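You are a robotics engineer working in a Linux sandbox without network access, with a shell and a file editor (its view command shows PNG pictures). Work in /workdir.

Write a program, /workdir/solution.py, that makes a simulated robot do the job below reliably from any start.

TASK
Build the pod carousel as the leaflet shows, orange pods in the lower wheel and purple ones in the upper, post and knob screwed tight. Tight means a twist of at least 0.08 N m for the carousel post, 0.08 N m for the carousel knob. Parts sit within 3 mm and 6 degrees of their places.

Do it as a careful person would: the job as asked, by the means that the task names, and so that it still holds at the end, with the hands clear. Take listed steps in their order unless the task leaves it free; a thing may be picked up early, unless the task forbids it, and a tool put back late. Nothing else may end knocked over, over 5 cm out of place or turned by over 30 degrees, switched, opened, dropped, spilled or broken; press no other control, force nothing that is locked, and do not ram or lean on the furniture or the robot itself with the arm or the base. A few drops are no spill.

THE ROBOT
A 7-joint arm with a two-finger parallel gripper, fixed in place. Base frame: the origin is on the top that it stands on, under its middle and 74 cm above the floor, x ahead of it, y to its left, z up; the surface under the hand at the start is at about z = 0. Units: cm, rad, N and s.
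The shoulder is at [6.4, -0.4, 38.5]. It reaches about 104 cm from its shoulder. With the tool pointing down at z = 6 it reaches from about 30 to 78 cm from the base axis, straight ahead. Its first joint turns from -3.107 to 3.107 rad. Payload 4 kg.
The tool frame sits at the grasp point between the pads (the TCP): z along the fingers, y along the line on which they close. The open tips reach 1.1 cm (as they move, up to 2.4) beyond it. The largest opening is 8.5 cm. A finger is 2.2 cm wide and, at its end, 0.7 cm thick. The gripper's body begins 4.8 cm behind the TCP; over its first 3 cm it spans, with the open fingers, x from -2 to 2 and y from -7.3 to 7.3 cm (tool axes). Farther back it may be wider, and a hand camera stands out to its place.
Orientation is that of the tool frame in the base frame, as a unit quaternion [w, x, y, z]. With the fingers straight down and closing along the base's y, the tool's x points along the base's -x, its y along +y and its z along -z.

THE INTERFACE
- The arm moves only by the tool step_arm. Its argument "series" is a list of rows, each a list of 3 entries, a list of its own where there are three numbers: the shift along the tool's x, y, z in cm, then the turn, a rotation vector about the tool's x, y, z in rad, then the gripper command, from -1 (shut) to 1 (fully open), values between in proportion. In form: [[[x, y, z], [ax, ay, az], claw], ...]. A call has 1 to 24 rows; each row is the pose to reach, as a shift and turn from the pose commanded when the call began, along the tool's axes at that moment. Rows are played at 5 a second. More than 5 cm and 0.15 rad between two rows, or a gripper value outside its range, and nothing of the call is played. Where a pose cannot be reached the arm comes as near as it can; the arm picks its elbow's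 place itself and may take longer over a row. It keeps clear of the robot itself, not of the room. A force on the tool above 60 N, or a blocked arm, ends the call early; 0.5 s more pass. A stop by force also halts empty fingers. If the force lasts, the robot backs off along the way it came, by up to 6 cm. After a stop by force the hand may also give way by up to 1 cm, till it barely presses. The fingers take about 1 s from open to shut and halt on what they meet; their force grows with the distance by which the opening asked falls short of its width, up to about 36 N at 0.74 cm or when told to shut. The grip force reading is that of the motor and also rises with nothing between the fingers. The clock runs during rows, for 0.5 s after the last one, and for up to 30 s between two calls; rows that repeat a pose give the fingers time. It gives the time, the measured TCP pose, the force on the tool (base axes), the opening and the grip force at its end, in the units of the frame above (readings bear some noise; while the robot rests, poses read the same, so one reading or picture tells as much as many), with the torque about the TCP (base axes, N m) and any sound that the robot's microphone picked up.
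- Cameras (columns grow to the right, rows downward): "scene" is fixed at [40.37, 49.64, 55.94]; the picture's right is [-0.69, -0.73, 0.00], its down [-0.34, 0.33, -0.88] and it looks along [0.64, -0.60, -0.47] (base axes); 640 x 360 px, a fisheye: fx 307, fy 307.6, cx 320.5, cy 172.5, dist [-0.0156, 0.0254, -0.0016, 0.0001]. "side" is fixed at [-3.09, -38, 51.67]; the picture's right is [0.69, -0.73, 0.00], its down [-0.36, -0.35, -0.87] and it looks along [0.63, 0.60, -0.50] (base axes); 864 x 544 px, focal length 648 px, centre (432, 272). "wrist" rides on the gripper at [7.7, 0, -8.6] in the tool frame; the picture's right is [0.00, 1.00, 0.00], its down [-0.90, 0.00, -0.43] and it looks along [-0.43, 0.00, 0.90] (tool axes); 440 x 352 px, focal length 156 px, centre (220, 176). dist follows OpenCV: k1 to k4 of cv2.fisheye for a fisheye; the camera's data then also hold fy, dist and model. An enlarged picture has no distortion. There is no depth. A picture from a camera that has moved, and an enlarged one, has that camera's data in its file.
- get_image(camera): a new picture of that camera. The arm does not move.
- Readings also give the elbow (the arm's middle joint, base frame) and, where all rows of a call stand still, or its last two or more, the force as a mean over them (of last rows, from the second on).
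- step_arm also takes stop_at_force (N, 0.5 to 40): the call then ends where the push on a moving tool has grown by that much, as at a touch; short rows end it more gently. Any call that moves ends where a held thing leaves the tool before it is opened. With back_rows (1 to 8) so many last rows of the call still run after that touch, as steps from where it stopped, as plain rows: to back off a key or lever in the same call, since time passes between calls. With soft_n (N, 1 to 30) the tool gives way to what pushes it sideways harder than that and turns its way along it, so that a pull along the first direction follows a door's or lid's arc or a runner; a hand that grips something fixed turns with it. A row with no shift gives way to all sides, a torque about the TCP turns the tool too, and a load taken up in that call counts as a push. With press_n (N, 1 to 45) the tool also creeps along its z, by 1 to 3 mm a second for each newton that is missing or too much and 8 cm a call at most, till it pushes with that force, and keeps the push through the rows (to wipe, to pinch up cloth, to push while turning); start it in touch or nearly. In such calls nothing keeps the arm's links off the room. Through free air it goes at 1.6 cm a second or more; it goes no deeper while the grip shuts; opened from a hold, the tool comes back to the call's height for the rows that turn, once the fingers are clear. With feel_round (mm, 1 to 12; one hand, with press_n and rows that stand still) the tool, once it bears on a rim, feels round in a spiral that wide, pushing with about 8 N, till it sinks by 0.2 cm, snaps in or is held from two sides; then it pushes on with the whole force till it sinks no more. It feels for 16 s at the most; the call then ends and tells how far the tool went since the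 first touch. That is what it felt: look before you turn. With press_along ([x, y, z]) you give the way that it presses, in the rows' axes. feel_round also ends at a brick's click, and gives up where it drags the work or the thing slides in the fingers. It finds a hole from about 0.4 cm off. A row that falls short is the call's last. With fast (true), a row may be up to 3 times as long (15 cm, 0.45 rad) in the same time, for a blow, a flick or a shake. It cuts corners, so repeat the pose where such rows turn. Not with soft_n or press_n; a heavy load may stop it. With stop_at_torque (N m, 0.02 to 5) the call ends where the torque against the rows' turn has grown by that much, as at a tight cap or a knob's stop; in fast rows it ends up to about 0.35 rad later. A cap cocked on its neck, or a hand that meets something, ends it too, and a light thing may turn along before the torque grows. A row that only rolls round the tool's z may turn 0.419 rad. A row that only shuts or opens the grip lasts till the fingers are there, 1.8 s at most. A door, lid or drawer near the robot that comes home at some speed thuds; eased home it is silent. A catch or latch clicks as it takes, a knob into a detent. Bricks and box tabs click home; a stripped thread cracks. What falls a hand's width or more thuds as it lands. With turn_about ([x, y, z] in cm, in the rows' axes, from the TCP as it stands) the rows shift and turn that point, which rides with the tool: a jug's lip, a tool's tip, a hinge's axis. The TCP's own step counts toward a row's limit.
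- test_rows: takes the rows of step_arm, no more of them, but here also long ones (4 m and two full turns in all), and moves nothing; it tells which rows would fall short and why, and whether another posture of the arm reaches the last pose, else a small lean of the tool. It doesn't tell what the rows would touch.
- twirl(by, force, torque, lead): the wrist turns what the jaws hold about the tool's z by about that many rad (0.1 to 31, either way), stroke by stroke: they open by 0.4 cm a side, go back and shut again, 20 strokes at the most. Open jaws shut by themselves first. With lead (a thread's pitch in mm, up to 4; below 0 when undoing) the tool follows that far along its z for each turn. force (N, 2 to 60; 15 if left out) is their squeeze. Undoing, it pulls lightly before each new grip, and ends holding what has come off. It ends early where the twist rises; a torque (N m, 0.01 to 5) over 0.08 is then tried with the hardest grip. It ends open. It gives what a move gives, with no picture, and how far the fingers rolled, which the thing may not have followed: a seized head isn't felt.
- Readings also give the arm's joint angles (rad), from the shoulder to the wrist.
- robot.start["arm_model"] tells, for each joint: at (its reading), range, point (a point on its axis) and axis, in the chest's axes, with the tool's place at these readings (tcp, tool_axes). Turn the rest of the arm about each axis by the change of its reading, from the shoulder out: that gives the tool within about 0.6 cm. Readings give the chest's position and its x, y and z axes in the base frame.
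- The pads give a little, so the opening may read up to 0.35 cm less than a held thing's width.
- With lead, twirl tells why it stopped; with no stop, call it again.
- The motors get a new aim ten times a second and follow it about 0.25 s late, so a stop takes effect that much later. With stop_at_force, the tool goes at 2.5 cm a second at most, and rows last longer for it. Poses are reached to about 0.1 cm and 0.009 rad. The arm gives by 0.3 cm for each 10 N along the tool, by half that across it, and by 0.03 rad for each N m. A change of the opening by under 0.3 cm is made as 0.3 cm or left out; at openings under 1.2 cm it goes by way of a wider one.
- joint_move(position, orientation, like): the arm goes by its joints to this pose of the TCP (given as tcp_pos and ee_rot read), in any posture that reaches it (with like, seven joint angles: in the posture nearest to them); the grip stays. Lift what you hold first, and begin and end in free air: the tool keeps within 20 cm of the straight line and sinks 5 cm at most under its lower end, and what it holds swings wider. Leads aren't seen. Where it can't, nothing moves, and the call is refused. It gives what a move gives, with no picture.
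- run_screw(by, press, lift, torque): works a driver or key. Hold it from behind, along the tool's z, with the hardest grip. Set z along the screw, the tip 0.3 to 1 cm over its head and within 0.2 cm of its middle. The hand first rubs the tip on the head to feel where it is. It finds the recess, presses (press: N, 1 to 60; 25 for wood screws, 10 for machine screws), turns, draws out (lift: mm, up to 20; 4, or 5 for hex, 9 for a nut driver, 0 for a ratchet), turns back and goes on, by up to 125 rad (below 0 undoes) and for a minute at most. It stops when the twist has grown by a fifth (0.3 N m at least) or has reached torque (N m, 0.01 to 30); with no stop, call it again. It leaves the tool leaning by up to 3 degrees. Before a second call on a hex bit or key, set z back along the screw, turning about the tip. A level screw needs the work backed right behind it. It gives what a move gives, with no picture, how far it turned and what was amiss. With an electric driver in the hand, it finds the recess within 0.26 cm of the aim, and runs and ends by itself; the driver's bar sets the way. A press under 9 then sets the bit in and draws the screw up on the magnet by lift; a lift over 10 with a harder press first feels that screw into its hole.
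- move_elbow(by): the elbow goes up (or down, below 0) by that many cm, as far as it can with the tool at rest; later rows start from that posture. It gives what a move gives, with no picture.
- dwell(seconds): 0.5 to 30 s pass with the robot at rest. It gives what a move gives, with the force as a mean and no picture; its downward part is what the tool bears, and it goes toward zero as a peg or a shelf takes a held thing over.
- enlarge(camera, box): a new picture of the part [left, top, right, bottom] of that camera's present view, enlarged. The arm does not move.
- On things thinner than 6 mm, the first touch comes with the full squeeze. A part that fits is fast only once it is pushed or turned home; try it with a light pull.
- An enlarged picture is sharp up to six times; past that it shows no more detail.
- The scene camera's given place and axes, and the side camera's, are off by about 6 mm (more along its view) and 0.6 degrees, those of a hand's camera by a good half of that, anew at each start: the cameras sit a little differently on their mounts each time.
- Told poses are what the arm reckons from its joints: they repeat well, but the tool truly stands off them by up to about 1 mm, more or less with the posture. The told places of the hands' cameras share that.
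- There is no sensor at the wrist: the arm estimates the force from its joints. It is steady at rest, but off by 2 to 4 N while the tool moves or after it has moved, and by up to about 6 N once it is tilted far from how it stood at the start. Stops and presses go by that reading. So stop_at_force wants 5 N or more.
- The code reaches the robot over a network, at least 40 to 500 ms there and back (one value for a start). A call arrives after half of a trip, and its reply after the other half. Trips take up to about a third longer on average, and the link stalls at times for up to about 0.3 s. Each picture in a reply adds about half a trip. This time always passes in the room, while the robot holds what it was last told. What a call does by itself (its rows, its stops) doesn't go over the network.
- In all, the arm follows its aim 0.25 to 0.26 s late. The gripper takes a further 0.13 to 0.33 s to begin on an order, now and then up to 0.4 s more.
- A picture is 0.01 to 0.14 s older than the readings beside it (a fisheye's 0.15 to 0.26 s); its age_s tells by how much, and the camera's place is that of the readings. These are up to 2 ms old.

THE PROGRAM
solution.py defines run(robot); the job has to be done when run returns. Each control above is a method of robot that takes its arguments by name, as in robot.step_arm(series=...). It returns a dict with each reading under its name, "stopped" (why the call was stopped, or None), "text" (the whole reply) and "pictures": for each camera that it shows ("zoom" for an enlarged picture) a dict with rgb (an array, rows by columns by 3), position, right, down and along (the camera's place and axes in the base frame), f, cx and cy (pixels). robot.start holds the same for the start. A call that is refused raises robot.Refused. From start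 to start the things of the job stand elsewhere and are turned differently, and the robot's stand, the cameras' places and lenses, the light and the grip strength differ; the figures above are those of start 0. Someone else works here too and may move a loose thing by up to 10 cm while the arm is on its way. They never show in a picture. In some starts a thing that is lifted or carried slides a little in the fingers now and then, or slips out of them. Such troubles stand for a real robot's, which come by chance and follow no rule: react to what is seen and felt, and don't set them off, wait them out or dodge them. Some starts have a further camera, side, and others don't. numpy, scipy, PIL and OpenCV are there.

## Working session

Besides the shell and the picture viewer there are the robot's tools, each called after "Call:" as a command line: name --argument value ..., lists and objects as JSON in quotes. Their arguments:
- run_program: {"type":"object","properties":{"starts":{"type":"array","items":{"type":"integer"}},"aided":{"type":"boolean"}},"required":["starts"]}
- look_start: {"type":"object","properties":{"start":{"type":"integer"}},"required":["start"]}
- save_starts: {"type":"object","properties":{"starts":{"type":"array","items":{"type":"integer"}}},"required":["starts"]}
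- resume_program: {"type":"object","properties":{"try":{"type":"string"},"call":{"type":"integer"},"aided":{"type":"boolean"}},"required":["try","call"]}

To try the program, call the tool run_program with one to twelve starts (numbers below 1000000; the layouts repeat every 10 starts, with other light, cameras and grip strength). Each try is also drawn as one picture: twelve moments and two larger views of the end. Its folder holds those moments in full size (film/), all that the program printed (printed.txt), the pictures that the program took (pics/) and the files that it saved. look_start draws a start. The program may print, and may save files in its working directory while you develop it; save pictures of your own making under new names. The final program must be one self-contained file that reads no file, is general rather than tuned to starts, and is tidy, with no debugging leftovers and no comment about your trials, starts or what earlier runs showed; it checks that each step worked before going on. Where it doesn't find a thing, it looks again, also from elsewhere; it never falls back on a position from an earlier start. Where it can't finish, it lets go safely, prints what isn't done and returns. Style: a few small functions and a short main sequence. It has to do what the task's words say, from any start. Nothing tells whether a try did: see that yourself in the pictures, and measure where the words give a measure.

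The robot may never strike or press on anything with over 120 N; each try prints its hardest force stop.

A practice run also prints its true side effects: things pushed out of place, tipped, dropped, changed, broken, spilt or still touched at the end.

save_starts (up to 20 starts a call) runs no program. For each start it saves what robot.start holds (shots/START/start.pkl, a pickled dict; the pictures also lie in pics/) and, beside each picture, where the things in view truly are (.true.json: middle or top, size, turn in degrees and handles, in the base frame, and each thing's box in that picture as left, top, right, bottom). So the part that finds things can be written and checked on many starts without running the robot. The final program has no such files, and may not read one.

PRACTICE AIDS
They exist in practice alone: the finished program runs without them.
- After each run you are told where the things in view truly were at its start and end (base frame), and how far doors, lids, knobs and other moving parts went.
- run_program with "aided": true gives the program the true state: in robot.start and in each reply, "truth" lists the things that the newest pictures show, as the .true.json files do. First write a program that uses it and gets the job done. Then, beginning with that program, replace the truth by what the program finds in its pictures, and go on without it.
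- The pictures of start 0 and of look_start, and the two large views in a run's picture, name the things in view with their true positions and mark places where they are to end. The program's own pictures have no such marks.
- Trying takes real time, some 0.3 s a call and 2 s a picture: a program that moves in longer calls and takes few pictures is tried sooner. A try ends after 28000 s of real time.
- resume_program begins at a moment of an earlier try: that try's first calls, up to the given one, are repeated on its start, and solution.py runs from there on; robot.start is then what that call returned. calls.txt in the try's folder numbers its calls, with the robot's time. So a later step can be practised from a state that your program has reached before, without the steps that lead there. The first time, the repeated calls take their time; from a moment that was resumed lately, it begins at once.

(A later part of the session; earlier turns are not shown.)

Call:
run_program --starts '[156,157,166,167,176,177,186,187,153,163,196,197]' --aided true

```text
start 156: the program ran to its end; ended at 703 s after 330 calls; force stops 0; side effects: none; picture: runs/025_start156/film.png
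truly, at the start (base frame, cm): carousel foot middle [52.3, 11.2, 1.4], turned -129.0 degrees; spacer sleeve middle [30.4, 11.5, 2.2], turned 61.0 degrees; pod wheel middle [67.2, 11.3, 1.2], turned -90.0 degrees; hazelnut coffee pod middle [48.6, 45.6, 2.2], turned 2.0 degrees; hazelnut coffee pod middle [86.5, 30.8, 2.2], turned 171.0 degrees; hazelnut coffee pod middle [56.9, 25.9, 2.2], turned -92.0 degrees; hazelnut coffee pod middle [63.0, 47.8, 2.2], turned 79.0 degrees; pod wheel middle [50.9, -5.0, 1.2], turned -90.0 degrees; espresso coffee pod middle [34.1, 17.7, 2.2], turned -88.0 degrees; espresso coffee pod middle [27.4, -17.1, 2.2], turned -117.0 degrees; espresso coffee pod middle [38.5, -19.9, 2.2], turned -148.0 degrees; espresso coffee pod middle [34.8, -11.8, 2.2], turned 160.0 degrees; carousel post middle [31.9, -1.0, 1.1], turned 57.0 degrees; carousel knob middle [43.0, 27.8, 1.5], turned 22.0 degrees; carousel leaflet middle [73.6, -9.6, 13.3], turned -136.0 degrees; thumb nut middle [15.6, -22.6, 0.7], turned 45.0 degrees
truly, at the end (base frame, cm): carousel foot middle [47.2, 14.2, 1.4], turned -135.0 degrees; brass bearing middle [47.2, 14.1, 3.8], turned 46.0 degrees; spacer sleeve middle [47.2, 14.2, 9.0], turned 115.0 degrees; pod wheel middle [47.2, 14.2, 5.6], turned 9.0 degrees; hazelnut coffee pod middle [46.3, 19.7, 7.0], turned -10.0 degrees; hazelnut coffee pod middle [52.4, 15.1, 7.0], turned -105.0 degrees; hazelnut coffee pod middle [41.8, 13.4, 7.0], turned -166.0 degrees; hazelnut coffee pod middle [48.0, 8.8, 7.0], turned 124.0 degrees; pod wheel middle [47.2, 14.2, 12.4], turned -81.0 degrees; espresso coffee pod middle [41.8, 13.4, 13.8], turned -84.0 degrees; espresso coffee pod middle [27.4, -17.1, 2.2], turned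 -117.0 degrees; espresso coffee pod middle [38.5, -19.9, 2.2], turned -148.0 degrees; espresso coffee pod middle [34.8, -11.8, 2.2], turned 160.0 degrees; carousel post middle [47.2, 14.2, 8.4], turned -75.0 degrees; carousel knob middle [42.8, 28.3, 1.5], turned 77.0 degrees; carousel leaflet middle [73.7, -10.2, 13.3], turned -137.0 degrees
sidestep 0
calls 330 pics 101 time 703.3 cpu 104

start 157: the program ran to its end; ended at 761 s after 322 calls; force stops 0; side effects: none; picture: runs/025_start157/film.png
truly, at the start (base frame, cm): carousel foot middle [52.5, 10.4, 1.4], turned -157.0 degrees; brass bearing middle [77.0, 40.5, 0.6], turned 153.0 degrees; spacer sleeve middle [42.4, -19.6, 2.2], turned -13.0 degrees; pod wheel middle [67.2, 11.3, 1.2], turned -90.0 degrees; hazelnut coffee pod middle [72.8, 29.1, 2.2], turned 165.0 degrees; hazelnut coffee pod middle [57.7, 27.5, 2.2], turned 112.0 degrees; hazelnut coffee pod middle [85.0, 16.4, 2.2], turned -154.0 degrees; hazelnut coffee pod middle [61.4, 46.1, 2.2], turned -7.0 degrees; pod wheel middle [50.9, -5.0, 1.2], turned -90.0 degrees; espresso coffee pod middle [28.9, -4.2, 2.2], turned -32.0 degrees; espresso coffee pod middle [16.4, 6.9, 2.2], turned 114.0 degrees; espresso coffee pod middle [37.6, 20.2, 2.2], turned 124.0 degrees; espresso coffee pod middle [34.9, -16.0, 2.2], turned -156.0 degrees; carousel post middle [45.3, 39.4, 1.1], turned -60.0 degrees; carousel knob middle [46.2, 22.8, 1.5], turned -170.0 degrees; carousel leaflet middle [72.3, -12.1, 13.3], turned -134.0 degrees
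truly, at the end (base frame, cm): carousel foot middle [52.5, 10.3, 1.4], turned -160.0 degrees; brass bearing middle [52.5, 10.3, 3.8], turned 67.0 degrees; spacer sleeve middle [52.5, 10.2, 9.0], turned -4.0 degrees; pod wheel middle [52.5, 10.3, 12.4], turned -91.0 degrees; hazelnut coffee pod middle [52.5, 4.7, 7.0], turned 174.0 degrees; hazelnut coffee pod middle [47.1, 10.3, 7.0], turned -37.0 degrees; hazelnut coffee pod middle [58.0, 10.2, 7.0], turned -44.0 degrees; hazelnut coffee pod middle [52.6, 15.8, 7.0], turned 1.0 degrees; pod wheel middle [52.5, 10.3, 5.6], turned 0.0 degrees; espresso coffee pod middle [28.9, -4.2, 2.2], turned -32.0 degrees; espresso coffee pod middle [16.4, 6.9, 2.2], turned 114.0 degrees; espresso coffee pod middle [47.1, 10.4, 13.8], turned 89.0 degrees; espresso coffee pod middle [34.9, -16.0, 2.2], turned -156.0 degrees; carousel post middle [52.5, 10.3, 8.4], turned 163.0 degrees; carousel knob middle [46.2, 22.8, 1.5], turned -170.0 degrees; carousel leaflet middle [72.3, -12.1, 13.3], turned -134.0 degrees
sidestep 1
Trying again: the fingers missed the orange pod
calls 322 pics 91 time 760.5 cpu 93

start 166: the program ran to its end; ended at 755 s after 322 calls; force stops 0; side effects: none; picture: runs/025_start166/film.png
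truly, at the start (base frame, cm): carousel foot middle [52.3, 11.2, 1.4], turned -129.0 degrees; brass bearing middle [89.4, 12.0, 0.6], turned 97.0 degrees; spacer sleeve middle [30.4, 11.5, 2.2], turned 61.0 degrees; pod wheel middle [67.2, 11.3, 1.2], turned -90.0 degrees; hazelnut coffee pod middle [48.6, 45.6, 2.2], turned 2.0 degrees; hazelnut coffee pod middle [86.5, 30.8, 2.2], turned 171.0 degrees; hazelnut coffee pod middle [56.9, 25.9, 2.2], turned -92.0 degrees; hazelnut coffee pod middle [63.0, 47.8, 2.2], turned 79.0 degrees; pod wheel middle [50.9, -5.0, 1.2], turned -90.0 degrees; espresso coffee pod middle [34.1, 17.7, 2.2], turned -88.0 degrees; espresso coffee pod middle [27.4, -17.1, 2.2], turned -117.0 degrees; espresso coffee pod middle [38.5, -19.9, 2.2], turned -148.0 degrees; espresso coffee pod middle [34.8, -11.8, 2.2], turned 160.0 degrees; carousel post middle [31.9, -1.0, 1.1], turned 57.0 degrees; carousel knob middle [43.0, 27.8, 1.5], turned 22.0 degrees
truly, at the end (base frame, cm): carousel foot middle [52.3, 11.2, 1.4], turned -129.0 degrees; brass bearing middle [52.3, 11.1, 3.8], turned 49.0 degrees; spacer sleeve middle [52.3, 11.1, 9.0], turned -34.0 degrees; pod wheel middle [52.2, 11.1, 12.4], turned -96.0 degrees; hazelnut coffee pod middle [51.7, 5.6, 7.0], turned -11.0 degrees; hazelnut coffee pod middle [57.7, 10.7, 7.0], turned -104.0 degrees; hazelnut coffee pod middle [46.8, 11.7, 7.0], turned 160.0 degrees; hazelnut coffee pod middle [52.9, 16.6, 7.0], turned 119.0 degrees; pod wheel middle [52.3, 11.2, 5.6], turned 174.0 degrees; espresso coffee pod middle [46.8, 11.7, 13.8], turned -131.0 degrees; espresso coffee pod middle [27.4, -17.1, 2.2], turned -117.0 degrees; espresso coffee pod middle [38.5, -19.9, 2.2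], turned -148.0 degrees; espresso coffee pod middle [34.8, -11.8, 2.2], turned 160.0 degrees; carousel post middle [52.3, 11.2, 8.4], turned -134.0 degrees; carousel knob middle [42.8, 28.3, 1.5], turned 77.0 degrees; carousel leaflet middle [73.6, -10.2, 13.3], turned -136.0 degrees
sidestep 1
calls 322 pics 94 time 754.2 cpu 103

start 167: the program ran to its end; ended at 787 s after 368 calls; force stops 0; side effects: none; picture: runs/025_start167/film.png
truly, at the start (base frame, cm): carousel foot middle [52.5, 10.4, 1.4], turned -157.0 degrees; brass bearing middle [77.0, 40.5, 0.6], turned 153.0 degrees; spacer sleeve middle [42.4, -19.6, 2.2], turned -13.0 degrees; pod wheel middle [67.2, 11.3, 1.2], turned -90.0 degrees; hazelnut coffee pod middle [72.8, 29.2, 2.2], turned 165.0 degrees; hazelnut coffee pod middle [57.7, 27.5, 2.2], turned 112.0 degrees; hazelnut coffee pod middle [85.0, 16.4, 2.2], turned -154.0 degrees; hazelnut coffee pod middle [61.4, 46.1, 2.2], turned -7.0 degrees; pod wheel middle [50.9, -4.9, 1.2], turned -90.0 degrees; espresso coffee pod middle [28.9, -4.2, 2.2], turned -32.0 degrees; espresso coffee pod middle [16.4, 7.0, 2.2], turned 114.0 degrees; espresso coffee pod middle [37.6, 20.2, 2.2], turned 124.0 degrees; espresso coffee pod middle [34.9, -16.0, 2.2], turned -156.0 degrees; carousel post middle [45.3, 39.4, 1.1], turned -60.0 degrees; carousel knob middle [46.2, 22.8, 1.5], turned -170.0 degrees; carousel leaflet middle [72.3, -12.1, 13.3], turned -134.0 degrees
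truly, at the end (base frame, cm): carousel foot middle [52.5, 10.4, 1.4], turned -158.0 degrees; brass bearing middle [52.6, 10.5, 3.8], turned 68.0 degrees; spacer sleeve middle [52.5, 10.5, 9.0], turned 53.0 degrees; pod wheel middle [52.5, 10.4, 12.4], turned -92.0 degrees; hazelnut coffee pod middle [58.0, 10.4, 7.0], turned -13.0 degrees; hazelnut coffee pod middle [47.0, 10.5, 7.0], turned 14.0 degrees; hazelnut coffee pod middle [52.7, 16.0, 7.0], turned -15.0 degrees; hazelnut coffee pod middle [52.4, 5.0, 7.0], turned 15.0 degrees; pod wheel middle [52.5, 10.4, 5.6], turned -92.0 degrees; espresso coffee pod middle [28.9, -4.2, 2.2], turned -32.0 degrees; espresso coffee pod middle [16.4, 7.0, 2.2], turned 114.0 degrees; espresso coffee pod middle [47.0, 10.6, 13.8], turned 131.0 degrees; espresso coffee pod middle [34.9, -16.0, 2.2], turned -156.0 degrees; carousel post middle [52.5, 10.4, 8.4], turned -136.0 degrees; carousel knob middle [55.6, 36.5, 2.4], turned -56.0 degrees; carousel leaflet middle [72.3, -12.1, 13.3], turned -134.0 degrees
sidestep 1
Trying again: the orange pod left the fingers
calls 368 pics 101 time 787.0 cpu 95

start 176: the program ran to its end; ended at 848 s after 373 calls; force stops 0; side effects: none; picture: runs/025_start176/film.png
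truly, at the start (base frame, cm): carousel foot middle [52.3, 11.2, 1.4], turned -129.0 degrees; brass bearing middle [89.4, 12.0, 0.6], turned 97.0 degrees; spacer sleeve middle [30.4, 11.5, 2.2], turned 61.0 degrees; pod wheel middle [67.2, 11.3, 1.2], turned -90.0 degrees; hazelnut coffee pod middle [48.6, 45.6, 2.2], turned 2.0 degrees; hazelnut coffee pod middle [86.5, 30.8, 2.2], turned 171.0 degrees; hazelnut coffee pod middle [56.9, 25.9, 2.2], turned -92.0 degrees; hazelnut coffee pod middle [63.0, 47.8, 2.2], turned 79.0 degrees; pod wheel middle [50.9, -5.0, 1.2], turned -90.0 degrees; espresso coffee pod middle [34.1, 17.7, 2.2], turned -88.0 degrees; espresso coffee pod middle [27.4, -17.1, 2.2], turned -117.0 degrees; espresso coffee pod middle [38.5, -19.9, 2.2], turned -148.0 degrees; espresso coffee pod middle [34.8, -11.8, 2.2], turned 160.0 degrees; carousel post middle [31.9, -1.0, 1.1], turned 57.0 degrees; carousel knob middle [43.0, 27.8, 1.5], turned 22.0 degrees
truly, at the end (base frame, cm): carousel foot middle [52.4, 11.6, 1.4], turned -135.0 degrees; brass bearing middle [52.4, 11.5, 3.8], turned 46.0 degrees; spacer sleeve middle [52.4, 11.6, 9.0], turned -1.0 degrees; pod wheel middle [52.4, 11.6, 12.4], turned -98.0 degrees; hazelnut coffee pod middle [57.8, 10.8, 7.0], turned 35.0 degrees; hazelnut coffee pod middle [47.2, 12.5, 7.0], turned -36.0 degrees; hazelnut coffee pod middle [51.6, 6.2, 7.0], turned -110.0 degrees; hazelnut coffee pod middle [53.4, 17.1, 7.0], turned -7.0 degrees; pod wheel middle [52.4, 11.6, 5.6], turned 171.0 degrees; espresso coffee pod middle [34.1, 17.7, 2.2], turned -88.0 degrees; espresso coffee pod middle [27.4, -17.1, 2.2], turned -117.0 degrees; espresso coffee pod middle [51.6, 6.2, 13.8], turned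 -119.0 degrees; espresso coffee pod middle [34.8, -11.8, 2.2], turned 160.0 degrees; carousel post middle [52.4, 11.6, 8.4], turned 108.0 degrees; carousel knob middle [42.8, 28.3, 1.5], turned 77.0 degrees; carousel leaflet middle [73.5, -10.2, 13.3], turned -136.0 degrees
sidestep 1
Trying again: the fingers missed the bearing
Trying again: the orange pod left the fingers
Trying again: the orange pod left the fingers
calls 373 pics 109 time 847.9 cpu 103

start 177: the program ran to its end; ended at 836 s after 435 calls; force stops 0; side effects: none; picture: runs/025_start177/film.png
truly, at the start (base frame, cm): carousel foot middle [52.5, 10.4, 1.4], turned -157.0 degrees; brass bearing middle [77.0, 40.5, 0.6], turned 153.0 degrees; spacer sleeve middle [42.4, -19.6, 2.2], turned -13.0 degrees; pod wheel middle [67.2, 11.3, 1.2], turned -90.0 degrees; hazelnut coffee pod middle [72.8, 29.1, 2.2], turned 165.0 degrees; hazelnut coffee pod middle [57.7, 27.5, 2.2], turned 112.0 degrees; hazelnut coffee pod middle [85.0, 16.4, 2.2], turned -154.0 degrees; hazelnut coffee pod middle [61.4, 46.1, 2.2], turned -7.0 degrees; pod wheel middle [50.9, -5.0, 1.2], turned -90.0 degrees; espresso coffee pod middle [28.9, -4.2, 2.2], turned -32.0 degrees; espresso coffee pod middle [16.4, 6.9, 2.2], turned 114.0 degrees; espresso coffee pod middle [37.6, 20.2, 2.2], turned 124.0 degrees; espresso coffee pod middle [34.9, -16.0, 2.2], turned -156.0 degrees; carousel post middle [45.3, 39.4, 1.1], turned -60.0 degrees; carousel knob middle [46.2, 22.8, 1.5], turned -170.0 degrees; carousel leaflet middle [72.3, -12.1, 13.3], turned -134.0 degrees
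truly, at the end (base frame, cm): carousel foot middle [52.5, 10.4, 1.4], turned -158.0 degrees; brass bearing middle [52.6, 10.3, 3.8], turned 98.0 degrees; spacer sleeve middle [52.6, 10.3, 9.0], turned 62.0 degrees; pod wheel middle [52.6, 10.4, 12.4], turned -98.0 degrees; hazelnut coffee pod middle [51.7, 4.9, 7.0], turned -150.0 degrees; hazelnut coffee pod middle [47.1, 11.0, 7.0], turned -16.0 degrees; hazelnut coffee pod middle [57.8, 9.5, 7.0], turned -88.0 degrees; hazelnut coffee pod middle [53.2, 15.7, 7.0], turned 20.0 degrees; pod wheel middle [52.5, 10.3, 5.6], turned -98.0 degrees; espresso coffee pod middle [28.9, -4.2, 2.2], turned -32.0 degrees; espresso coffee pod middle [16.4, 6.9, 2.2], turned 114.0 degrees; espresso coffee pod middle [47.0, 11.1, 13.8], turned 115.0 degrees; espresso coffee pod middle [34.9, -16.0, 2.2], turned -156.0 degrees; carousel post middle [52.5, 10.4, 8.4], turned -130.0 degrees; carousel knob middle [55.5, 37.5, 2.4], turned -57.0 degrees; carousel leaflet middle [72.3, -12.1, 13.3], turned -134.0 degrees
sidestep 0
Trying again: the wheel did not go into place
calls 435 pics 137 time 835.6 cpu 120

start 186: the program ran to its end; ended at 690 s after 327 calls; force stops 0; side effects: none; picture: runs/025_start186/film.png
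truly, at the start (base frame, cm): carousel foot middle [52.3, 11.2, 1.4], turned -129.0 degrees; brass bearing middle [89.4, 12.0, 0.6], turned 97.0 degrees; spacer sleeve middle [30.4, 11.5, 2.2], turned 61.0 degrees; pod wheel middle [67.2, 11.3, 1.2], turned -90.0 degrees; hazelnut coffee pod middle [48.6, 45.6, 2.2], turned 2.0 degrees; hazelnut coffee pod middle [86.5, 30.8, 2.2], turned 171.0 degrees; hazelnut coffee pod middle [56.9, 25.9, 2.2], turned -92.0 degrees; hazelnut coffee pod middle [63.0, 47.8, 2.2], turned 79.0 degrees; pod wheel middle [50.9, -5.0, 1.2], turned -90.0 degrees; espresso coffee pod middle [34.1, 17.7, 2.2], turned -88.0 degrees; espresso coffee pod middle [27.4, -17.1, 2.2], turned -117.0 degrees; espresso coffee pod middle [38.5, -19.9, 2.2], turned -148.0 degrees; espresso coffee pod middle [34.8, -11.8, 2.2], turned 160.0 degrees; carousel post middle [31.9, -1.0, 1.1], turned 57.0 degrees; carousel knob middle [43.0, 27.8, 1.5], turned 22.0 degrees
truly, at the end (base frame, cm): carousel foot middle [52.3, 11.1, 1.4], turned -133.0 degrees; brass bearing middle [52.3, 11.1, 3.8], turned 49.0 degrees; spacer sleeve middle [52.3, 11.1, 9.0], turned 141.0 degrees; pod wheel middle [52.3, 11.1, 12.4], turned -97.0 degrees; hazelnut coffee pod middle [51.7, 5.6, 7.0], turned -9.0 degrees; hazelnut coffee pod middle [57.7, 10.5, 7.0], turned -87.0 degrees; hazelnut coffee pod middle [47.0, 11.7, 7.0], turned 168.0 degrees; hazelnut coffee pod middle [52.9, 16.5, 7.0], turned 110.0 degrees; pod wheel middle [52.3, 11.1, 5.6], turned 173.0 degrees; espresso coffee pod middle [34.1, 17.7, 2.2], turned -88.0 degrees; espresso coffee pod middle [27.4, -17.1, 2.2], turned -117.0 degrees; espresso coffee pod middle [51.7, 5.6, 13.8], turned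 -143.0 degrees; espresso coffee pod middle [34.8, -11.8, 2.2], turned 160.0 degrees; carousel post middle [52.3, 11.1, 8.4], turned -143.0 degrees; carousel knob middle [42.8, 28.3, 1.5], turned 77.0 degrees; carousel leaflet middle [73.5, -10.1, 13.3], turned -136.0 degrees
sidestep 0
calls 327 pics 97 time 690.3 cpu 101

start 187: the program ran to its end; ended at 687 s after 328 calls; force stops 0; side effects: none; picture: runs/025_start187/film.png
truly, at the start (base frame, cm): carousel foot middle [52.5, 10.4, 1.4], turned -157.0 degrees; brass bearing middle [77.0, 40.5, 0.6], turned 153.0 degrees; spacer sleeve middle [42.4, -19.6, 2.2], turned -13.0 degrees; pod wheel middle [67.2, 11.3, 1.2], turned -90.0 degrees; hazelnut coffee pod middle [72.8, 29.2, 2.2], turned 165.0 degrees; hazelnut coffee pod middle [57.7, 27.5, 2.2], turned 112.0 degrees; hazelnut coffee pod middle [85.0, 16.4, 2.2], turned -154.0 degrees; hazelnut coffee pod middle [61.4, 46.1, 2.2], turned -7.0 degrees; pod wheel middle [50.9, -4.9, 1.2], turned -90.0 degrees; espresso coffee pod middle [28.9, -4.2, 2.2], turned -32.0 degrees; espresso coffee pod middle [16.4, 7.0, 2.2], turned 114.0 degrees; espresso coffee pod middle [37.6, 20.2, 2.2], turned 124.0 degrees; espresso coffee pod middle [34.9, -16.0, 2.2], turned -156.0 degrees; carousel post middle [45.3, 39.4, 1.1], turned -60.0 degrees; carousel knob middle [46.2, 22.8, 1.5], turned -170.0 degrees; carousel leaflet middle [72.3, -12.1, 13.3], turned -134.0 degrees
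truly, at the end (base frame, cm): carousel foot middle [52.5, 10.4, 1.4], turned -157.0 degrees; brass bearing middle [52.5, 10.5, 3.8], turned 68.0 degrees; spacer sleeve middle [52.5, 10.5, 9.0], turned 68.0 degrees; pod wheel middle [52.5, 10.4, 12.4], turned -92.0 degrees; hazelnut coffee pod middle [52.5, 4.9, 7.0], turned -157.0 degrees; hazelnut coffee pod middle [47.0, 10.6, 7.0], turned 48.0 degrees; hazelnut coffee pod middle [58.1, 10.2, 7.0], turned -73.0 degrees; hazelnut coffee pod middle [52.8, 15.8, 7.0], turned -1.0 degrees; pod wheel middle [52.5, 10.4, 5.6], turned -92.0 degrees; espresso coffee pod middle [28.9, -4.2, 2.2], turned -32.0 degrees; espresso coffee pod middle [16.4, 7.0, 2.2], turned 114.0 degrees; espresso coffee pod middle [47.1, 10.6, 13.8], turned 132.0 degrees; espresso coffee pod middle [34.9, -16.0, 2.2], turned -156.0 degrees; carousel post middle [52.5, 10.4, 8.4], turned -140.0 degrees; carousel knob middle [55.7, 36.4, 2.4], turned -57.0 degrees; carousel leaflet middle [72.3, -12.1, 13.3], turned -134.0 degrees
sidestep 1
calls 328 pics 87 time 686.7 cpu 83

start 153: the program ran to its end; ended at 673 s after 312 calls; force stops 0; side effects: none; picture: runs/025_start153/film.png
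truly, at the start (base frame, cm): carousel foot middle [52.0, 20.8, 1.4], turned -132.0 degrees; brass bearing middle [49.7, 49.3, 0.6], turned -158.0 degrees; spacer sleeve middle [33.5, -10.2, 2.2], turned -44.0 degrees; pod wheel middle [67.2, 18.4, 1.2], turned -90.0 degrees; hazelnut coffee pod middle [90.3, 27.7, 2.2], turned 166.0 degrees; hazelnut coffee pod middle [80.9, 35.0, 2.2], turned -22.0 degrees; hazelnut coffee pod middle [38.6, 29.1, 2.2], turned 80.0 degrees; hazelnut coffee pod middle [72.9, 37.3, 2.2], turned 139.0 degrees; pod wheel middle [44.5, -1.1, 1.2], turned 39.0 degrees; espresso coffee pod middle [29.7, 24.6, 2.2], turned -115.0 degrees; espresso coffee pod middle [24.8, 15.0, 2.2], turned -45.0 degrees; espresso coffee pod middle [25.3, 2.4, 2.2], turned -27.0 degrees; espresso coffee pod middle [35.6, -17.7, 2.2], turned 88.0 degrees; carousel post middle [38.7, 13.2, 1.1], turned -21.0 degrees; carousel knob middle [61.1, 43.8, 1.5], turned -29.0 degrees
truly, at the end (base frame, cm): carousel foot middle [52.1, 20.8, 1.4], turned -134.0 degrees; brass bearing middle [52.1, 20.8, 3.8], turned 157.0 degrees; spacer sleeve middle [52.2, 20.8, 9.0], turned 52.0 degrees; pod wheel middle [52.2, 20.8, 12.4], turned -111.0 degrees; hazelnut coffee pod middle [47.0, 22.8, 7.0], turned 113.0 degrees; hazelnut coffee pod middle [54.0, 26.0, 7.0], turned -73.0 degrees; hazelnut coffee pod middle [50.1, 15.7, 7.0], turned 130.0 degrees; hazelnut coffee pod middle [57.3, 18.8, 7.0], turned -158.0 degrees; pod wheel middle [52.1, 20.8, 5.6], turned -21.0 degrees; espresso coffee pod middle [47.1, 22.8, 13.8], turned -74.0 degrees; espresso coffee pod middle [24.8, 15.0, 2.2], turned -45.0 degrees; espresso coffee pod middle [25.3, 2.4, 2.2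], turned -27.0 degrees; espresso coffee pod middle [35.6, -17.7, 2.2], turned 88.0 degrees; carousel post middle [52.1, 20.8, 8.4], turned -77.0 degrees; carousel knob middle [61.1, 43.8, 1.5], turned -29.0 degrees; carousel leaflet middle [73.4, -4.3, 13.3], turned -135.0 degrees
sidestep 1
calls 312 pics 88 time 672.8 cpu 88

start 163: the program ran to its end; ended at 730 s after 332 calls; force stops 0; side effects: none; picture: runs/025_start163/film.png
truly, at the start (base frame, cm): carousel foot middle [52.0, 20.8, 1.4], turned -132.0 degrees; brass bearing middle [49.7, 49.3, 0.6], turned -158.0 degrees; spacer sleeve middle [33.5, -10.2, 2.2], turned -44.0 degrees; pod wheel middle [67.2, 18.4, 1.2], turned -90.0 degrees; hazelnut coffee pod middle [90.3, 27.7, 2.2], turned 166.0 degrees; hazelnut coffee pod middle [80.9, 35.0, 2.2], turned -22.0 degrees; hazelnut coffee pod middle [38.6, 29.1, 2.2], turned 80.0 degrees; hazelnut coffee pod middle [72.9, 37.3, 2.2], turned 139.0 degrees; pod wheel middle [44.5, -1.1, 1.2], turned 39.0 degrees; espresso coffee pod middle [29.7, 24.6, 2.2], turned -115.0 degrees; espresso coffee pod middle [24.8, 15.0, 2.2], turned -45.0 degrees; espresso coffee pod middle [25.3, 2.4, 2.2], turned -27.0 degrees; espresso coffee pod middle [35.6, -17.7, 2.2], turned 88.0 degrees; carousel post middle [38.7, 13.2, 1.1], turned -21.0 degrees; carousel knob middle [61.1, 43.8, 1.5], turned -29.0 degrees; carousel leaflet middle [73.4, -4.3, 13.3], turned -135.0 degrees
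truly, at the end (base frame, cm): carousel foot middle [52.0, 20.8, 1.4], turned -132.0 degrees; brass bearing middle [52.1, 20.8, 3.8], turned 160.0 degrees; spacer sleeve middle [52.0, 20.8, 9.0], turned 25.0 degrees; pod wheel middle [52.1, 20.7, 12.4], turned -112.0 degrees; hazelnut coffee pod middle [54.0, 25.8, 7.0], turned 87.0 degrees; hazelnut coffee pod middle [56.9, 18.7, 7.0], turned 56.0 degrees; hazelnut coffee pod middle [47.1, 22.8, 7.0], turned 42.0 degrees; hazelnut coffee pod middle [49.9, 15.7, 7.0], turned 143.0 degrees; pod wheel middle [52.0, 20.8, 5.6], turned -23.0 degrees; espresso coffee pod middle [47.0, 22.8, 13.8], turned -67.0 degrees; espresso coffee pod middle [24.8, 15.0, 2.2], turned -45.0 degrees; espresso coffee pod middle [25.3, 2.4, 2.2], turned -27.0 degrees; espresso coffee pod middle [35.6, -17.7, 2.2], turned 88.0 degrees; carousel post middle [52.0, 20.8, 8.4], turned -69.0 degrees; carousel knob middle [61.1, 43.8, 1.5], turned -29.0 degrees; carousel leaflet middle [73.4, -4.3, 13.3], turned -135.0 degrees
sidestep 0
Trying again: the orange pod left the fingers
Trying again: the wheel left the fingers
calls 332 pics 92 time 729.9 cpu 81

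start 196: the program ran to its end; ended at 716 s after 333 calls; force stops 0; side effects: none; picture: runs/025_start196/film.png
truly, at the start (base frame, cm): carousel foot middle [52.3, 11.2, 1.4], turned -129.0 degrees; brass bearing middle [89.4, 12.0, 0.6], turned 97.0 degrees; spacer sleeve middle [30.4, 11.5, 2.2], turned 61.0 degrees; pod wheel middle [67.2, 11.3, 1.2], turned -90.0 degrees; hazelnut coffee pod middle [48.6, 45.6, 2.2], turned 2.0 degrees; hazelnut coffee pod middle [86.5, 30.8, 2.2], turned 171.0 degrees; hazelnut coffee pod middle [56.9, 25.9, 2.2], turned -92.0 degrees; hazelnut coffee pod middle [63.0, 47.8, 2.2], turned 79.0 degrees; pod wheel middle [50.9, -4.9, 1.2], turned -90.0 degrees; espresso coffee pod middle [34.0, 17.7, 2.2], turned -88.0 degrees; espresso coffee pod middle [27.4, -17.1, 2.2], turned -117.0 degrees; espresso coffee pod middle [38.5, -19.9, 2.2], turned -148.0 degrees; espresso coffee pod middle [34.8, -11.8, 2.2], turned 160.0 degrees; carousel post middle [31.9, -1.0, 1.1], turned 57.0 degrees; carousel knob middle [43.0, 27.8, 1.5], turned 22.0 degrees
truly, at the end (base frame, cm): carousel foot middle [52.3, 11.1, 1.4], turned -129.0 degrees; brass bearing middle [52.3, 11.1, 3.8], turned 45.0 degrees; spacer sleeve middle [52.3, 11.1, 9.0], turned 146.0 degrees; pod wheel middle [52.3, 11.1, 12.4], turned -96.0 degrees; hazelnut coffee pod middle [52.8, 16.4, 7.0], turned -21.0 degrees; hazelnut coffee pod middle [57.5, 10.7, 7.0], turned -102.0 degrees; hazelnut coffee pod middle [46.9, 11.6, 7.0], turned 171.0 degrees; hazelnut coffee pod middle [51.8, 5.7, 7.0], turned 101.0 degrees; pod wheel middle [52.2, 11.1, 5.6], turned 175.0 degrees; espresso coffee pod middle [34.0, 17.7, 2.2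], turned -88.0 degrees; espresso coffee pod middle [27.4, -17.1, 2.2], turned -117.0 degrees; espresso coffee pod middle [51.8, 5.6, 13.8], turned -95.0 degrees; espresso coffee pod middle [34.8, -11.8, 2.2], turned 160.0 degrees; carousel post middle [52.3, 11.1, 8.4], turned -137.0 degrees; carousel knob middle [42.8, 28.3, 1.5], turned 77.0 degrees; carousel leaflet middle [73.7, -10.4, 13.3], turned -137.0 degrees
sidestep 0
calls 333 pics 98 time 715.5 cpu 105

start 197: the program ran to its end; ended at 906 s after 391 calls; force stops 0; side effects: none; picture: runs/025_start197/film.png
truly, at the start (base frame, cm): carousel foot middle [52.5, 10.4, 1.4], turned -157.0 degrees; brass bearing middle [77.0, 40.5, 0.6], turned 153.0 degrees; spacer sleeve middle [42.4, -19.6, 2.2], turned -13.0 degrees; pod wheel middle [67.2, 11.3, 1.2], turned -90.0 degrees; hazelnut coffee pod middle [72.8, 29.2, 2.2], turned 165.0 degrees; hazelnut coffee pod middle [57.7, 27.5, 2.2], turned 112.0 degrees; hazelnut coffee pod middle [85.0, 16.4, 2.2], turned -154.0 degrees; hazelnut coffee pod middle [61.4, 46.1, 2.2], turned -7.0 degrees; pod wheel middle [50.9, -4.9, 1.2], turned -90.0 degrees; espresso coffee pod middle [28.9, -4.2, 2.2], turned -32.0 degrees; espresso coffee pod middle [16.4, 7.0, 2.2], turned 114.0 degrees; espresso coffee pod middle [37.6, 20.2, 2.2], turned 124.0 degrees; espresso coffee pod middle [34.9, -16.0, 2.2], turned -156.0 degrees; carousel post middle [45.3, 39.4, 1.1], turned -60.0 degrees; carousel knob middle [46.2, 22.8, 1.5], turned -170.0 degrees; carousel leaflet middle [72.3, -12.1, 13.3], turned -134.0 degrees
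truly, at the end (base frame, cm): carousel foot middle [52.5, 10.4, 1.4], turned -160.0 degrees; brass bearing middle [52.5, 10.4, 3.8], turned 68.0 degrees; spacer sleeve middle [52.5, 10.4, 9.0], turned 5.0 degrees; pod wheel middle [52.5, 10.4, 12.4], turned -92.0 degrees; hazelnut coffee pod middle [58.1, 10.3, 7.0], turned -137.0 degrees; hazelnut coffee pod middle [47.1, 10.6, 7.0], turned -163.0 degrees; hazelnut coffee pod middle [52.8, 15.8, 7.0], turned 95.0 degrees; hazelnut coffee pod middle [52.5, 4.9, 7.0], turned -108.0 degrees; pod wheel middle [52.5, 10.4, 5.6], turned -92.0 degrees; espresso coffee pod middle [28.9, -4.2, 2.2], turned -32.0 degrees; espresso coffee pod middle [16.4, 7.0, 2.2], turned 114.0 degrees; espresso coffee pod middle [47.0, 10.5, 13.8], turned 118.0 degrees; espresso coffee pod middle [34.9, -16.0, 2.2], turned -156.0 degrees; carousel post middle [52.5, 10.4, 8.4], turned -118.0 degrees; carousel knob middle [55.4, 36.4, 2.4], turned -57.0 degrees; carousel leaflet middle [72.3, -12.1, 13.3], turned -134.0 degrees
sidestep 1
calls 391 pics 105 time 905.2 cpu 97
```

```bash
cd /workdir && for s in 157 166 167 176 187 153 197; do echo == $s; grep -E "LIFT" runs/025_start$s/trace.txt | grep -v -E "\[-?0\. +-?0\. +2\.5 *\]" ; grep "TRUTH carousel foot" runs/025_start$s/trace.txt; done; for s in 156 177 186 163 196; do echo == $s; grep "TRUTH carousel foot" runs/025_start$s/trace.txt; done
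```

```text
== 157
262 659   LIFT sleeve [ 0.  -0.   2.5]
286 703   LIFT wheel [2.77 1.15 3.1 ]
== 166
137 426   LIFT wheel [ 0.  -0.   2.5]
283 689   LIFT wheel [3.  0.  3.1]
== 167
196 520   LIFT orange pod [ 0.  -0.   2.5]
334 735   LIFT wheel [2.12 2.12 3.1 ]
== 176
54 129   LIFT post [ 0.  -0.   2.5]
120 367   LIFT bearing [ 0.  -0.   2.5]
305 728   LIFT sleeve [ 0.  -0.   2.5]
338 785   LIFT wheel [2.77 1.15 3.1 ]
86 314    TRUTH carousel foot [52.4, 11.6, 1.4] tilt 0 nearest known [52.3, 11.2, 1.4]
== 187
178 463   LIFT orange pod [ 0.  -0.   2.5]
199 494   LIFT orange pod [ 0.  -0.   2.5]
244 558   LIFT orange pod [ 0.  -0.   2.5]
294 633   LIFT wheel [0.  3.  3.1]
316 672   LIFT purple pod [ 0.  -0.   2.5]
== 153
77 175   LIFT post [ 0.  -0.   2.5]
272 611   LIFT wheel [ 2.22 -0.92  3.1 ]
== 197
355 841   LIFT wheel [2.12 2.12 3.1 ]
== 156
46 121   TRUTH carousel foot [47.2, 14.3, 1.4] tilt 0 nearest known [52.3, 11.2, 1.4]
== 177
== 186
== 163
== 196
```

```bash
cd /workdir && awk '/advance 9 wheel/{f=1} f' runs/025_start177/trace.txt | cut -c1-200 | grep -v -E "measure|bring|\. joint" | head -120
```

```text
280 637  ======== advance 9 wheel cpu 73
280 637  in_the_way
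280 637  approach wheel None
280 637   search wheel
280 637   = search <wheel [67.2 11.2  1.2] m0.49> 
280 637   plan_grasp <wheel [67.2 11.2  1.2] m0.49> 6
280 637   = plan_grasp [67.51 10.89  3.67] yaw134 lean20 o4.4 
283 643   . step_  p [67.5  10.84 10.75] F [1.1 0.6 1. ] o 4.36 g 0.0 
283 643   confirm <wheel [67.2 11.2  1.2] m0.49>
285 643   = confirm <wheel [67.19 11.3   1.2 ] m0.58> pic77 m0.58 err[-0.01 -0.    0.  ] tilt 0/0 yaw 90/0
285 643   plan_grasp <wheel [67.19 11.3   1.2 ] m0.58> 6
285 643   = plan_grasp [67.5  10.99  3.67] yaw134 lean20 o4.4 
285 643  = approach (<wheel [67.19 11.3   1.2 ] m0.58>, [67.5  10.99  3.67] yaw134 lean20 o4.4) 
285 643  take <wheel [67.19 11.3   1.2 ] m0.58> [67.5  10.99  3.67] yaw134 lean20 o4.4
286 646   . step_ stop_at_force=7 p [67.49 10.96  7.71] F [ 1.1  0.2 -0.1] o 4.36 g 0.1 
287 648   . step_ stop_at_force=7 p [67.48 11.01  3.71] F [2.2 0.7 1.9] o 4.36 g 0.1 
288 650   . step_  p [67.49 11.01  3.73] F [2.  0.2 2. ] o 2.81 g 26.8 
289 651   . step_  p [67.34 10.95  6.04] F [-0.7  1.8 -0.6] o 2.81 g 26.4 
289 651  mount
290 653    . step_  p [67.44 11.   22.01] F [ 1.1  0.4 -1.7] o 2.65 g 27.1 
293 657    . step_  p [52.86 10.13 20.14] F [ 0.8  2.5 -0.2] o 2.65 g 27.0 
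293 657   check_hold
295 657   = check_hold 0.00 pic79 hold [-0.47  0.    2.47] axis [ 0.35 -0.   -0.94] err[-0.33  0.23  0.01] tilt 0/44 yaw 88/8
295 657   carousel_in_place
296 657   = carousel_in_place False pic80 m0.24 [52.61 10.44] err[0.01 0.04 0.  ] tilt 0/0 err[0.11 0.14 0.05] tilt 0/0 yaw 88/82
296 657   inspect
296 657    locate_carousel ()
297 661     . step_  p [52.89 10.19 24.03] F [ 1.7  0.9 -1.3] o 2.65 g 26.7 
299 662    = locate_carousel  pic81 m0.48 [52.51 10.35] err[-0.09 -0.05  0.  ] tilt 0/0 err[0.01 0.05 0.05] tilt 0/0 yaw 82/82
299 662    shows orange pod 0.72 err[-0.11  0.06  0.01] tilt 0/0
299 662    shows orange pod 0.75 err[ 0.04 -0.02  0.01] tilt 0/0
299 662    shows orange pod 0.74 err[0.08 0.09 0.01] tilt 0/0
299 662    shows orange pod 0.70 err[-0.    0.02  0.01] tilt 0/0
299 662    shows sleeve 0.61 err[-0.09  0.05  0.05] tilt 0/0
301 666    . step_  p [52.71 10.04 20.15] F [0.8 1.1 1.3] o 2.65 g 26.7 
301 666   check_hold
303 666   = check_hold 0.00 pic83 hold [-0.47  0.    2.47] axis [ 0.35 -0.   -0.94] err[-0.25  0.27  0.02] tilt 0/44 yaw 82/3
303 666   carousel_in_place
304 666   = carousel_in_place False pic84 m0.28 [52.51 10.35] err[-0.09 -0.05  0.  ] tilt 0/0 err[0.01 0.05 0.05] tilt 0/0 yaw 82/82
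304 666   inspect
304 666    locate_carousel ()
305 669     . step_  p [52.75 10.04 24.04] F [ 2.1  0.9 -0.4] o 2.65 g 26.5 
307 671    = locate_carousel  pic85 m0.58 [52.55 10.34] err[-0.05 -0.06  0.  ] tilt 0/0 err[0.05 0.04 0.05] tilt 0/0 yaw 82/82
307 671    shows orange pod 0.74 err[-0.1   0.05  0.01] tilt 0/0
307 671    shows orange pod 0.73 err[ 0.06 -0.02  0.01] tilt 0/0
307 671    shows orange pod 0.74 err[0.11 0.07 0.01] tilt 0/0
307 671    shows orange pod 0.70 err[0.02 0.01 0.01] tilt 0/0
307 671    shows sleeve 0.61 err[-0.05  0.04  0.05] tilt 0/0
308 673    check_hold
310 673    = check_hold 0.00 pic87 hold [-0.47  0.    2.47] axis [ 0.35 -0.   -0.94] err[-0.26  0.22  0.06] tilt 0/44 yaw 82/2
311 678    . step_ stop_at_force=10 p [52.8  10.01 20.14] F [1.6 0.5 1.6] o 2.65 g 27.1 
311 678   check_hold
313 678   = check_hold 0.00 pic89 hold [-0.47  0.    2.47] axis [ 0.35 -0.   -0.94] err[-0.25  0.24  0.01] tilt 0/44 yaw 82/2
313 678   insert [52.55 10.34 11.25] yaw172 lean180 [0. 0. 0.]
314 681    . step_  p [52.84  9.99 19.14] F [ 2.2  1.5 -0.4] o 2.65 g 27.0 
314 681    lower [52.55 10.34 11.25] yaw172 lean180 -0.30 12
315 682     . step_ stop_at_force=12 p [53.04  9.78 18.81] F [ 0.7 -0.3  1.2] o 2.65 g 26.5 stopped in row 5: the force on the tool changed by as much as was asked; the commanded pose now lies on the 
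315 682    = lower 3.83 
316 683    . step_  p [53.02  9.82 20.17] F [0.7 1.8 0. ] o 2.65 g 26.8 
316 683   = insert False 
316 683   check_hold
318 683   = check_hold 0.00 pic91 hold [-0.47  0.    2.47] axis [ 0.35 -0.   -0.94] err[-0.22  0.24  0.04] tilt 0/45 yaw 82/2
318 683   carousel_in_place
319 683   = carousel_in_place False pic92 m0.25 [52.55 10.34] err[-0.05 -0.06  0.  ] tilt 0/0 err[0.05 0.04 0.05] tilt 0/0 yaw 82/82
319 683   inspect
319 683    locate_carousel ()
320 687     . step_  p [53.    9.79 24.08] F [0.8 1.5 0.8] o 2.65 g 26.9 
322 689    = locate_carousel  pic93 m0.58 [52.54 10.34] err[-0.06 -0.06  0.  ] tilt 0/0 err[0.04 0.04 0.05] tilt 0/0 yaw 82/82
322 689    shows orange pod 0.74 err[-0.11  0.03  0.01] tilt 0/0
322 689    shows orange pod 0.74 err[ 0.05 -0.04  0.01] tilt 0/0
322 689    shows orange pod 0.74 err[0.1  0.06 0.01] tilt 0/0
322 689    shows orange pod 0.71 err[0.01 0.   0.01] tilt 0/0
322 689    shows sleeve 0.59 err[-0.06  0.04  0.05] tilt 0/0
323 691    check_hold
325 691    = check_hold 0.00 pic95 hold [-0.47  0.    2.47] axis [ 0.35 -0.   -0.94] err[-0.31  0.26  0.04] tilt 0/45 yaw 82/2
326 696    . step_ stop_at_force=10 p [52.79  9.97 20.14] F [ 0.   2.6 -1.1] o 2.65 g 27.0 
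326 696   check_hold
328 696   = check_hold 0.00 pic97 hold [-0.47  0.    2.47] axis [ 0.35 -0.   -0.94] err[-0.26  0.3   0.01] tilt 0/45 yaw 82/2
328 696   insert [52.54 10.34 11.25] yaw171 lean180 [0. 0. 0.]
329 698    . step_  p [52.85  9.98 19.1 ] F [ 3.1  3.1 -1.1] o 2.65 g 27.6 
329 698    lower [52.54 10.34 11.25] yaw171 lean180 -0.30 12
330 700     . step_ stop_at_force=12 p [53.08  9.69 18.68] F [2.4 0.8 0.3] o 2.65 g 26.5 stopped in row 5: the force on the tool changed by as much as was asked; the commanded pose now lies on the row
330 700    = lower 3.70 
331 701    . step_  p [52.98  9.72 20.17] F [ 1.6  1.5 -0.3] o 2.65 g 26.3 
331 701   = insert False 
331 701   check_hold
333 701   = check_hold 0.00 pic99 hold [-0.47  0.    2.47] axis [ 0.35 -0.   -0.94] err[-0.25  0.24  0.04] tilt 1/45 yaw 82/2
333 701   carousel_in_place
334 701   = carousel_in_place False pic100 m0.26 [52.54 10.34] err[-0.06 -0.06  0.  ] tilt 0/0 err[0.04 0.04 0.05] tilt 0/0 yaw 82/82
334 701   inspect
334 701    locate_carousel ()
335 704     . step_  p [53.02  9.76 24.1 ] F [ 0.6  2.1 -0.9] o 2.65 g 26.2 
337 706    = locate_carousel  pic101 m0.59 [52.53 10.35] err[-0.07 -0.05  0.  ] tilt 0/0 err[0.03 0.05 0.05] tilt 0/0 yaw 82/82
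337 706    shows orange pod 0.73 err[-0.12  0.06  0.01] tilt 0/0
337 706    shows orange pod 0.75 err[ 0.04 -0.02  0.01] tilt 0/0
337 706    shows orange pod 0.74 err[0.09 0.08 0.01] tilt 0/0
337 706    shows orange pod 0.71 err[0.01 0.02 0.01] tilt 0/0
337 706    shows sleeve 0.58 err[-0.07  0.05  0.05] tilt 0/0
339 709    . step_  p [52.76 10.02 20.13] F [ 0.3  2.2 -0.2] o 2.65 g 27.1 
339 709   check_hold
341 709   = check_hold 0.00 pic103 hold [-0.47  0.    2.47] axis [ 0.35 -0.   -0.94] err[-0.29  0.25 -0.  ] tilt 0/45 yaw 82/2
341 709   insert [52.53 10.35 11.25] yaw171 lean180 [0.17 0.   0.  ]
342 712    . step_  p [52.73 10.17 19.24] F [2.3 1.6 3.5] o 2.65 g 26.9 
342 712    lower [52.43 10.48 11.25] yaw171 lean180 -0.30 12
343 713     . step_ stop_at_force=12 p [52.75 10.19 19.22] F [2.9 2.1 1.3] o 2.59 g 26.8 stopped in row 4: the force on the tool changed by as much as was asked; the commanded pose now lies on the row
343 713    = lower 4.24 
344 714    . step_  p [52.61 10.15 20.13] F [ 1.8  1.8 -0.5] o 2.59 g 26.5 
344 714   = insert False 
344 714   check_hold
346 714   = check_hold 0.00 pic105 hold [-0.47  0.    2.47] axis [ 0.35 -0.   -0.94] err[-0.24  0.28 -0.  ] tilt 0/45 yaw 82/4
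346 714   carousel_in_place
347 714   = carousel_in_place False pic106 m0.23 [52.53 10.35] err[-0.07 -0.05  0.  ] tilt 0/0 err[0.03 0.05 0.05] tilt 0/0 yaw 82/82
347 714   inspect
347 714    locate_carousel ()
348 718     . step_  p [52.62 10.14 24.06] F [2.1 2.1 1. ] o 2.59 g 27.0 
350 719    = locate_carousel  pic107 m0.59 [52.52 10.36] err[-0.08 -0.04  0.  ] tilt 0/0 err[0.02 0.06 0.05] tilt 0/0 yaw 82/82
350 719    shows orange pod 0.73 err[-0.13  0.05  0.01] tilt 0/0
350 719    shows orange pod 0.72 err[ 0.03 -0.    0.01] tilt 0/0
350 719    shows orange pod 0.73 err[0.08 0.08 0.01] tilt 0/0
350 719    shows orange pod 0.70 err[-0.01  0.03  0.01] tilt 0/0
```

```bash
cd /workdir && sed -n 1,200p runs/025_start156/trace.txt | cut -c1-190 | awk '$1>=36 && $1<=66' | head -60; awk '$1>=289 && $1<=303' runs/025_start177/trace.txt | grep -E "measure" ; awk '$1>=80 && $1<=88' runs/025_start176/trace.txt | cut -c1-200; python v.py 025_start177 3 560 78b 79b 79n 80 81 82b
```

```text
36 87    . joint  p [43.14 11.23 18.  ] F [ 0.7  1.2 -0.5] o 8.51 g 0.0 
37 91    . joint  p [42.44  8.84 18.02] F [-0.2  1.2 -1. ] o 8.51 g 0.0 
39 94    . joint  p [51.54 11.5  14.03] F [-1.   0.3 -0.4] o 8.51 g 0.0 
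41 98    . joint  p [42.04 15.93 16.05] F [ 0.9  0.1 -0.4] o 8.51 g 0.1 
43 100    . joint  p [49.12 18.39 14.29] F [-1.8 -1.  -0.6] o 8.51 g 0.1 
44 102    . joint  p [55.1  19.52 13.32] F [-0.2 -0.1 -1.6] o 8.51 g 0.1 
45 102   = calibrate None mount [ 0.3  -0.04 -0.32] [-0.12 -0.05  0.04] datum -0.05 foot err[-0.05 -0.04  0.  ] tilt 0/0
45 102  = survey None <wheel [50.9  -4.92  1.2 ] m0.48>; <purple pod [ 27.4  -16.99   2.21] m0.58>; <purple pod [ 34.77 -11.72   2.21] m0.66>; <purple pod [ 38.49 -19.86   2.21] m0.59>; <sle
45 102  ======== advance 1 post cpu 29
45 102  in_the_way
45 102  approach post None
45 102   search post
45 102   = search <post [31.87 -1.04  1.12] m0.39> 
45 102   plan_grasp <post [31.87 -1.04  1.12] m0.39> 6
45 102   = plan_grasp [32.05 -0.77  2.78] yaw56 lean-40 o3.0 
46 121   TRUTH carousel foot [47.2, 14.3, 1.4] tilt 0 nearest known [52.3, 11.2, 1.4]
46 121   . joint  p [45.34  8.33  9.96] F [-0.4  0.6 -3. ] o 8.51 g 0.2 
47 126   . joint  p [32.05 -0.82  9.89] F [-0.5  0.6 -2.4] o 8.51 g 0.0 
48 128   . step_  p [32.05 -0.82  9.88] F [-0.6  0.6 -2.4] o 3.01 g 0.1 
48 128   confirm <post [31.87 -1.04  1.12] m0.39>
50 128   = confirm <post [31.87 -0.93  1.12] m0.41> pic25 m0.41 err[-0.03  0.07  0.02] tilt 94/94
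50 128   plan_grasp <post [31.87 -0.93  1.12] m0.41> 6
50 128   = plan_grasp [32.04 -0.66  2.78] yaw56 lean-40 o3.0 
50 128  = approach (<post [31.87 -0.93  1.12] m0.41>, [32.04 -0.66  2.78] yaw56 lean-40 o3.0) 
50 128  take <post [31.87 -0.93  1.12] m0.41> [32.04 -0.66  2.78] yaw56 lean-40 o3.0
51 131   . step_ stop_at_force=7 p [32.11 -0.66  6.84] F [-1.2  0.2 -2. ] o 3.01 g 0.0 
52 133   . step_ stop_at_force=7 p [32.03 -0.7   2.87] F [-2.1  1.  -1.5] o 3.01 g 0.0 
53 135   . step_  p [32.03 -0.7   2.86] F [-2.2  1.2 -1.6] o 1.4 g 24.9 
53 135   MODE sidestep 0
54 136   . step_  p [32.02 -0.65  5.42] F [-1.9  0.4 -3.5] o 1.4 g 24.9 
54 136  set_aside
54 136   bring
55 138    . step_  p [32.   -0.67 24.1 ] F [-1.2 -0.6 -3.8] o 1.4 g 25.1 
56 141    . joint  p [45.54  5.48 16.16] F [-0.7  0.2 -1.8] o 1.4 g 24.6 
57 144    . joint  p [52.69 18.92 16.13] F [ 0.4 -1.1 -1.6] o 1.4 g 25.1 
58 146    . joint  p [49.75 32.9  24.05] F [ 2.1  1.5 -2.6] o 1.4 g 24.6 
58 146    check_hold
59 146     measure 0.47 0.40 0.39
60 146     measure 0.43 0.37 0.36
60 146    = check_hold 0.00 pic27 hold [ 0.87 -0.    1.48] axis [ 0.81  0.   -0.59] err[-0.   -0.06  0.04] tilt 0/0
61 164    . step_ stop_at_force=10 p [49.77 32.94  9.19] F [ 2.   0.1 -1.9] o 1.4 g 25.1 
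61 164   = bring ([50.5 34.5  0. ] yaw64 lean180, False) 
61 164   check_hold
62 164    measure 0.46 0.39 0.39
63 164    measure 0.43 0.36 0.35
63 164   = check_hold 0.00 pic29 hold [ 0.87 -0.    1.48] axis [ 0.81  0.   -0.59] err[-0.08 -0.02 -0.02] tilt 0/0
63 164   bring
63 164   = bring ([50.5 34.5  0. ] yaw64 lean180, True) 
63 164   lower [50.5 34.5  0. ] yaw64 lean180 -1.00 7
64 175    . step_ stop_at_force=7 p [49.79 32.99  7.41] F [ 1.9  1.8 -2. ] o 1.4 g 24.8 
65 178    . step_ stop_at_force=6 p [49.77 32.97  6.8 ] F [ 1.   2.2 -1.1] o 1.4 g 24.4 stopped in row 8: the force on the tool changed by as much as was asked; the commanded pose now lies o
65 178   = lower 0.05 
65 178   release 7.00
66 179    . step_  p [49.77 33.    6.8 ] F [ 2.   2.8 -2. ] o 2.2 g 0.0 
294 657    measure 0.14 0.05 0.00
295 657    measure 0.16 0.08 0.00
302 666    measure 0.15 0.08 0.00
303 666    measure 0.17 0.10 0.00
80 182    measure 0.61 0.53 0.53
80 182   = check_hold 0.00 pic31 hold [-0.01 -0.    3.78] axis [ 0. -0. -1.] err[ 0.03 -0.02 -0.01] tilt 0/0
80 182   carousel_in_place
81 182   = carousel_in_place True pic32 m0.69 [52.34 11.21] err[0.04 0.01 0.  ] tilt 0/0
81 182   bring
81 182   = bring ([52.34 11.21  1.85] yaw-120 lean180, True) 
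81 182   insert [52.34 11.21  1.85] yaw-120 lean180 [0. 0. 0.]
82 186    . step_  p [52.38 11.23 13.64] F [ 0.5  0.  -1.2] o 1.39 g 27.5 
82 186    lower [52.34 11.21  1.85] yaw-120 lean180 0.10 7
83 187     . step_ stop_at_force=7 p [52.34 11.2  12.94] F [-1.   0.3 -1.2] o 1.39 g 28.0 
84 189     . step_ stop_at_force=6 p [52.3  11.19 12.75] F [-0.2  0.4  1.2] o 1.39 g 27.4 stopped in row 4: the force on the tool changed by as much as was asked; the commanded pose now lies on the ro
84 189    = lower 0.48 
84 189   = insert True 
84 189   screw
85 248    . twirl by=31 force=20 torque=0.15 lead=1.25 p [52.36 11.19 12.44] F [ 0.5 -0.6 -0.1] o 2.21 g 0.1  rolled 13.788 torque: [-0.11, 0.08, 0.09] strokes: 5
86 314    TRUTH carousel foot [52.4, 11.6, 1.4] tilt 0 nearest known [52.3, 11.2, 1.4]
86 314    . twirl by=31 force=20 torque=0.15 lead=1.25 p [52.15 11.3  12.17] F [ 0.6  0.4 -1.1] o 2.21 g 0.0 the twist at the wrist rose to the torque asked for rolled 11.554 torque: [-0.15, -0.01, -0
87 316    . step_  p [52.15 11.3  12.17] F [ 0.6  0.5 -1.2] o 3.0 g 0.1 
88 317    . step_  p [52.18 11.31 19.25] F [ 0.8 -0.3  0.1] o 3.0 g 0.1 
88 317  inspect
88 317   locate_carousel ()
```

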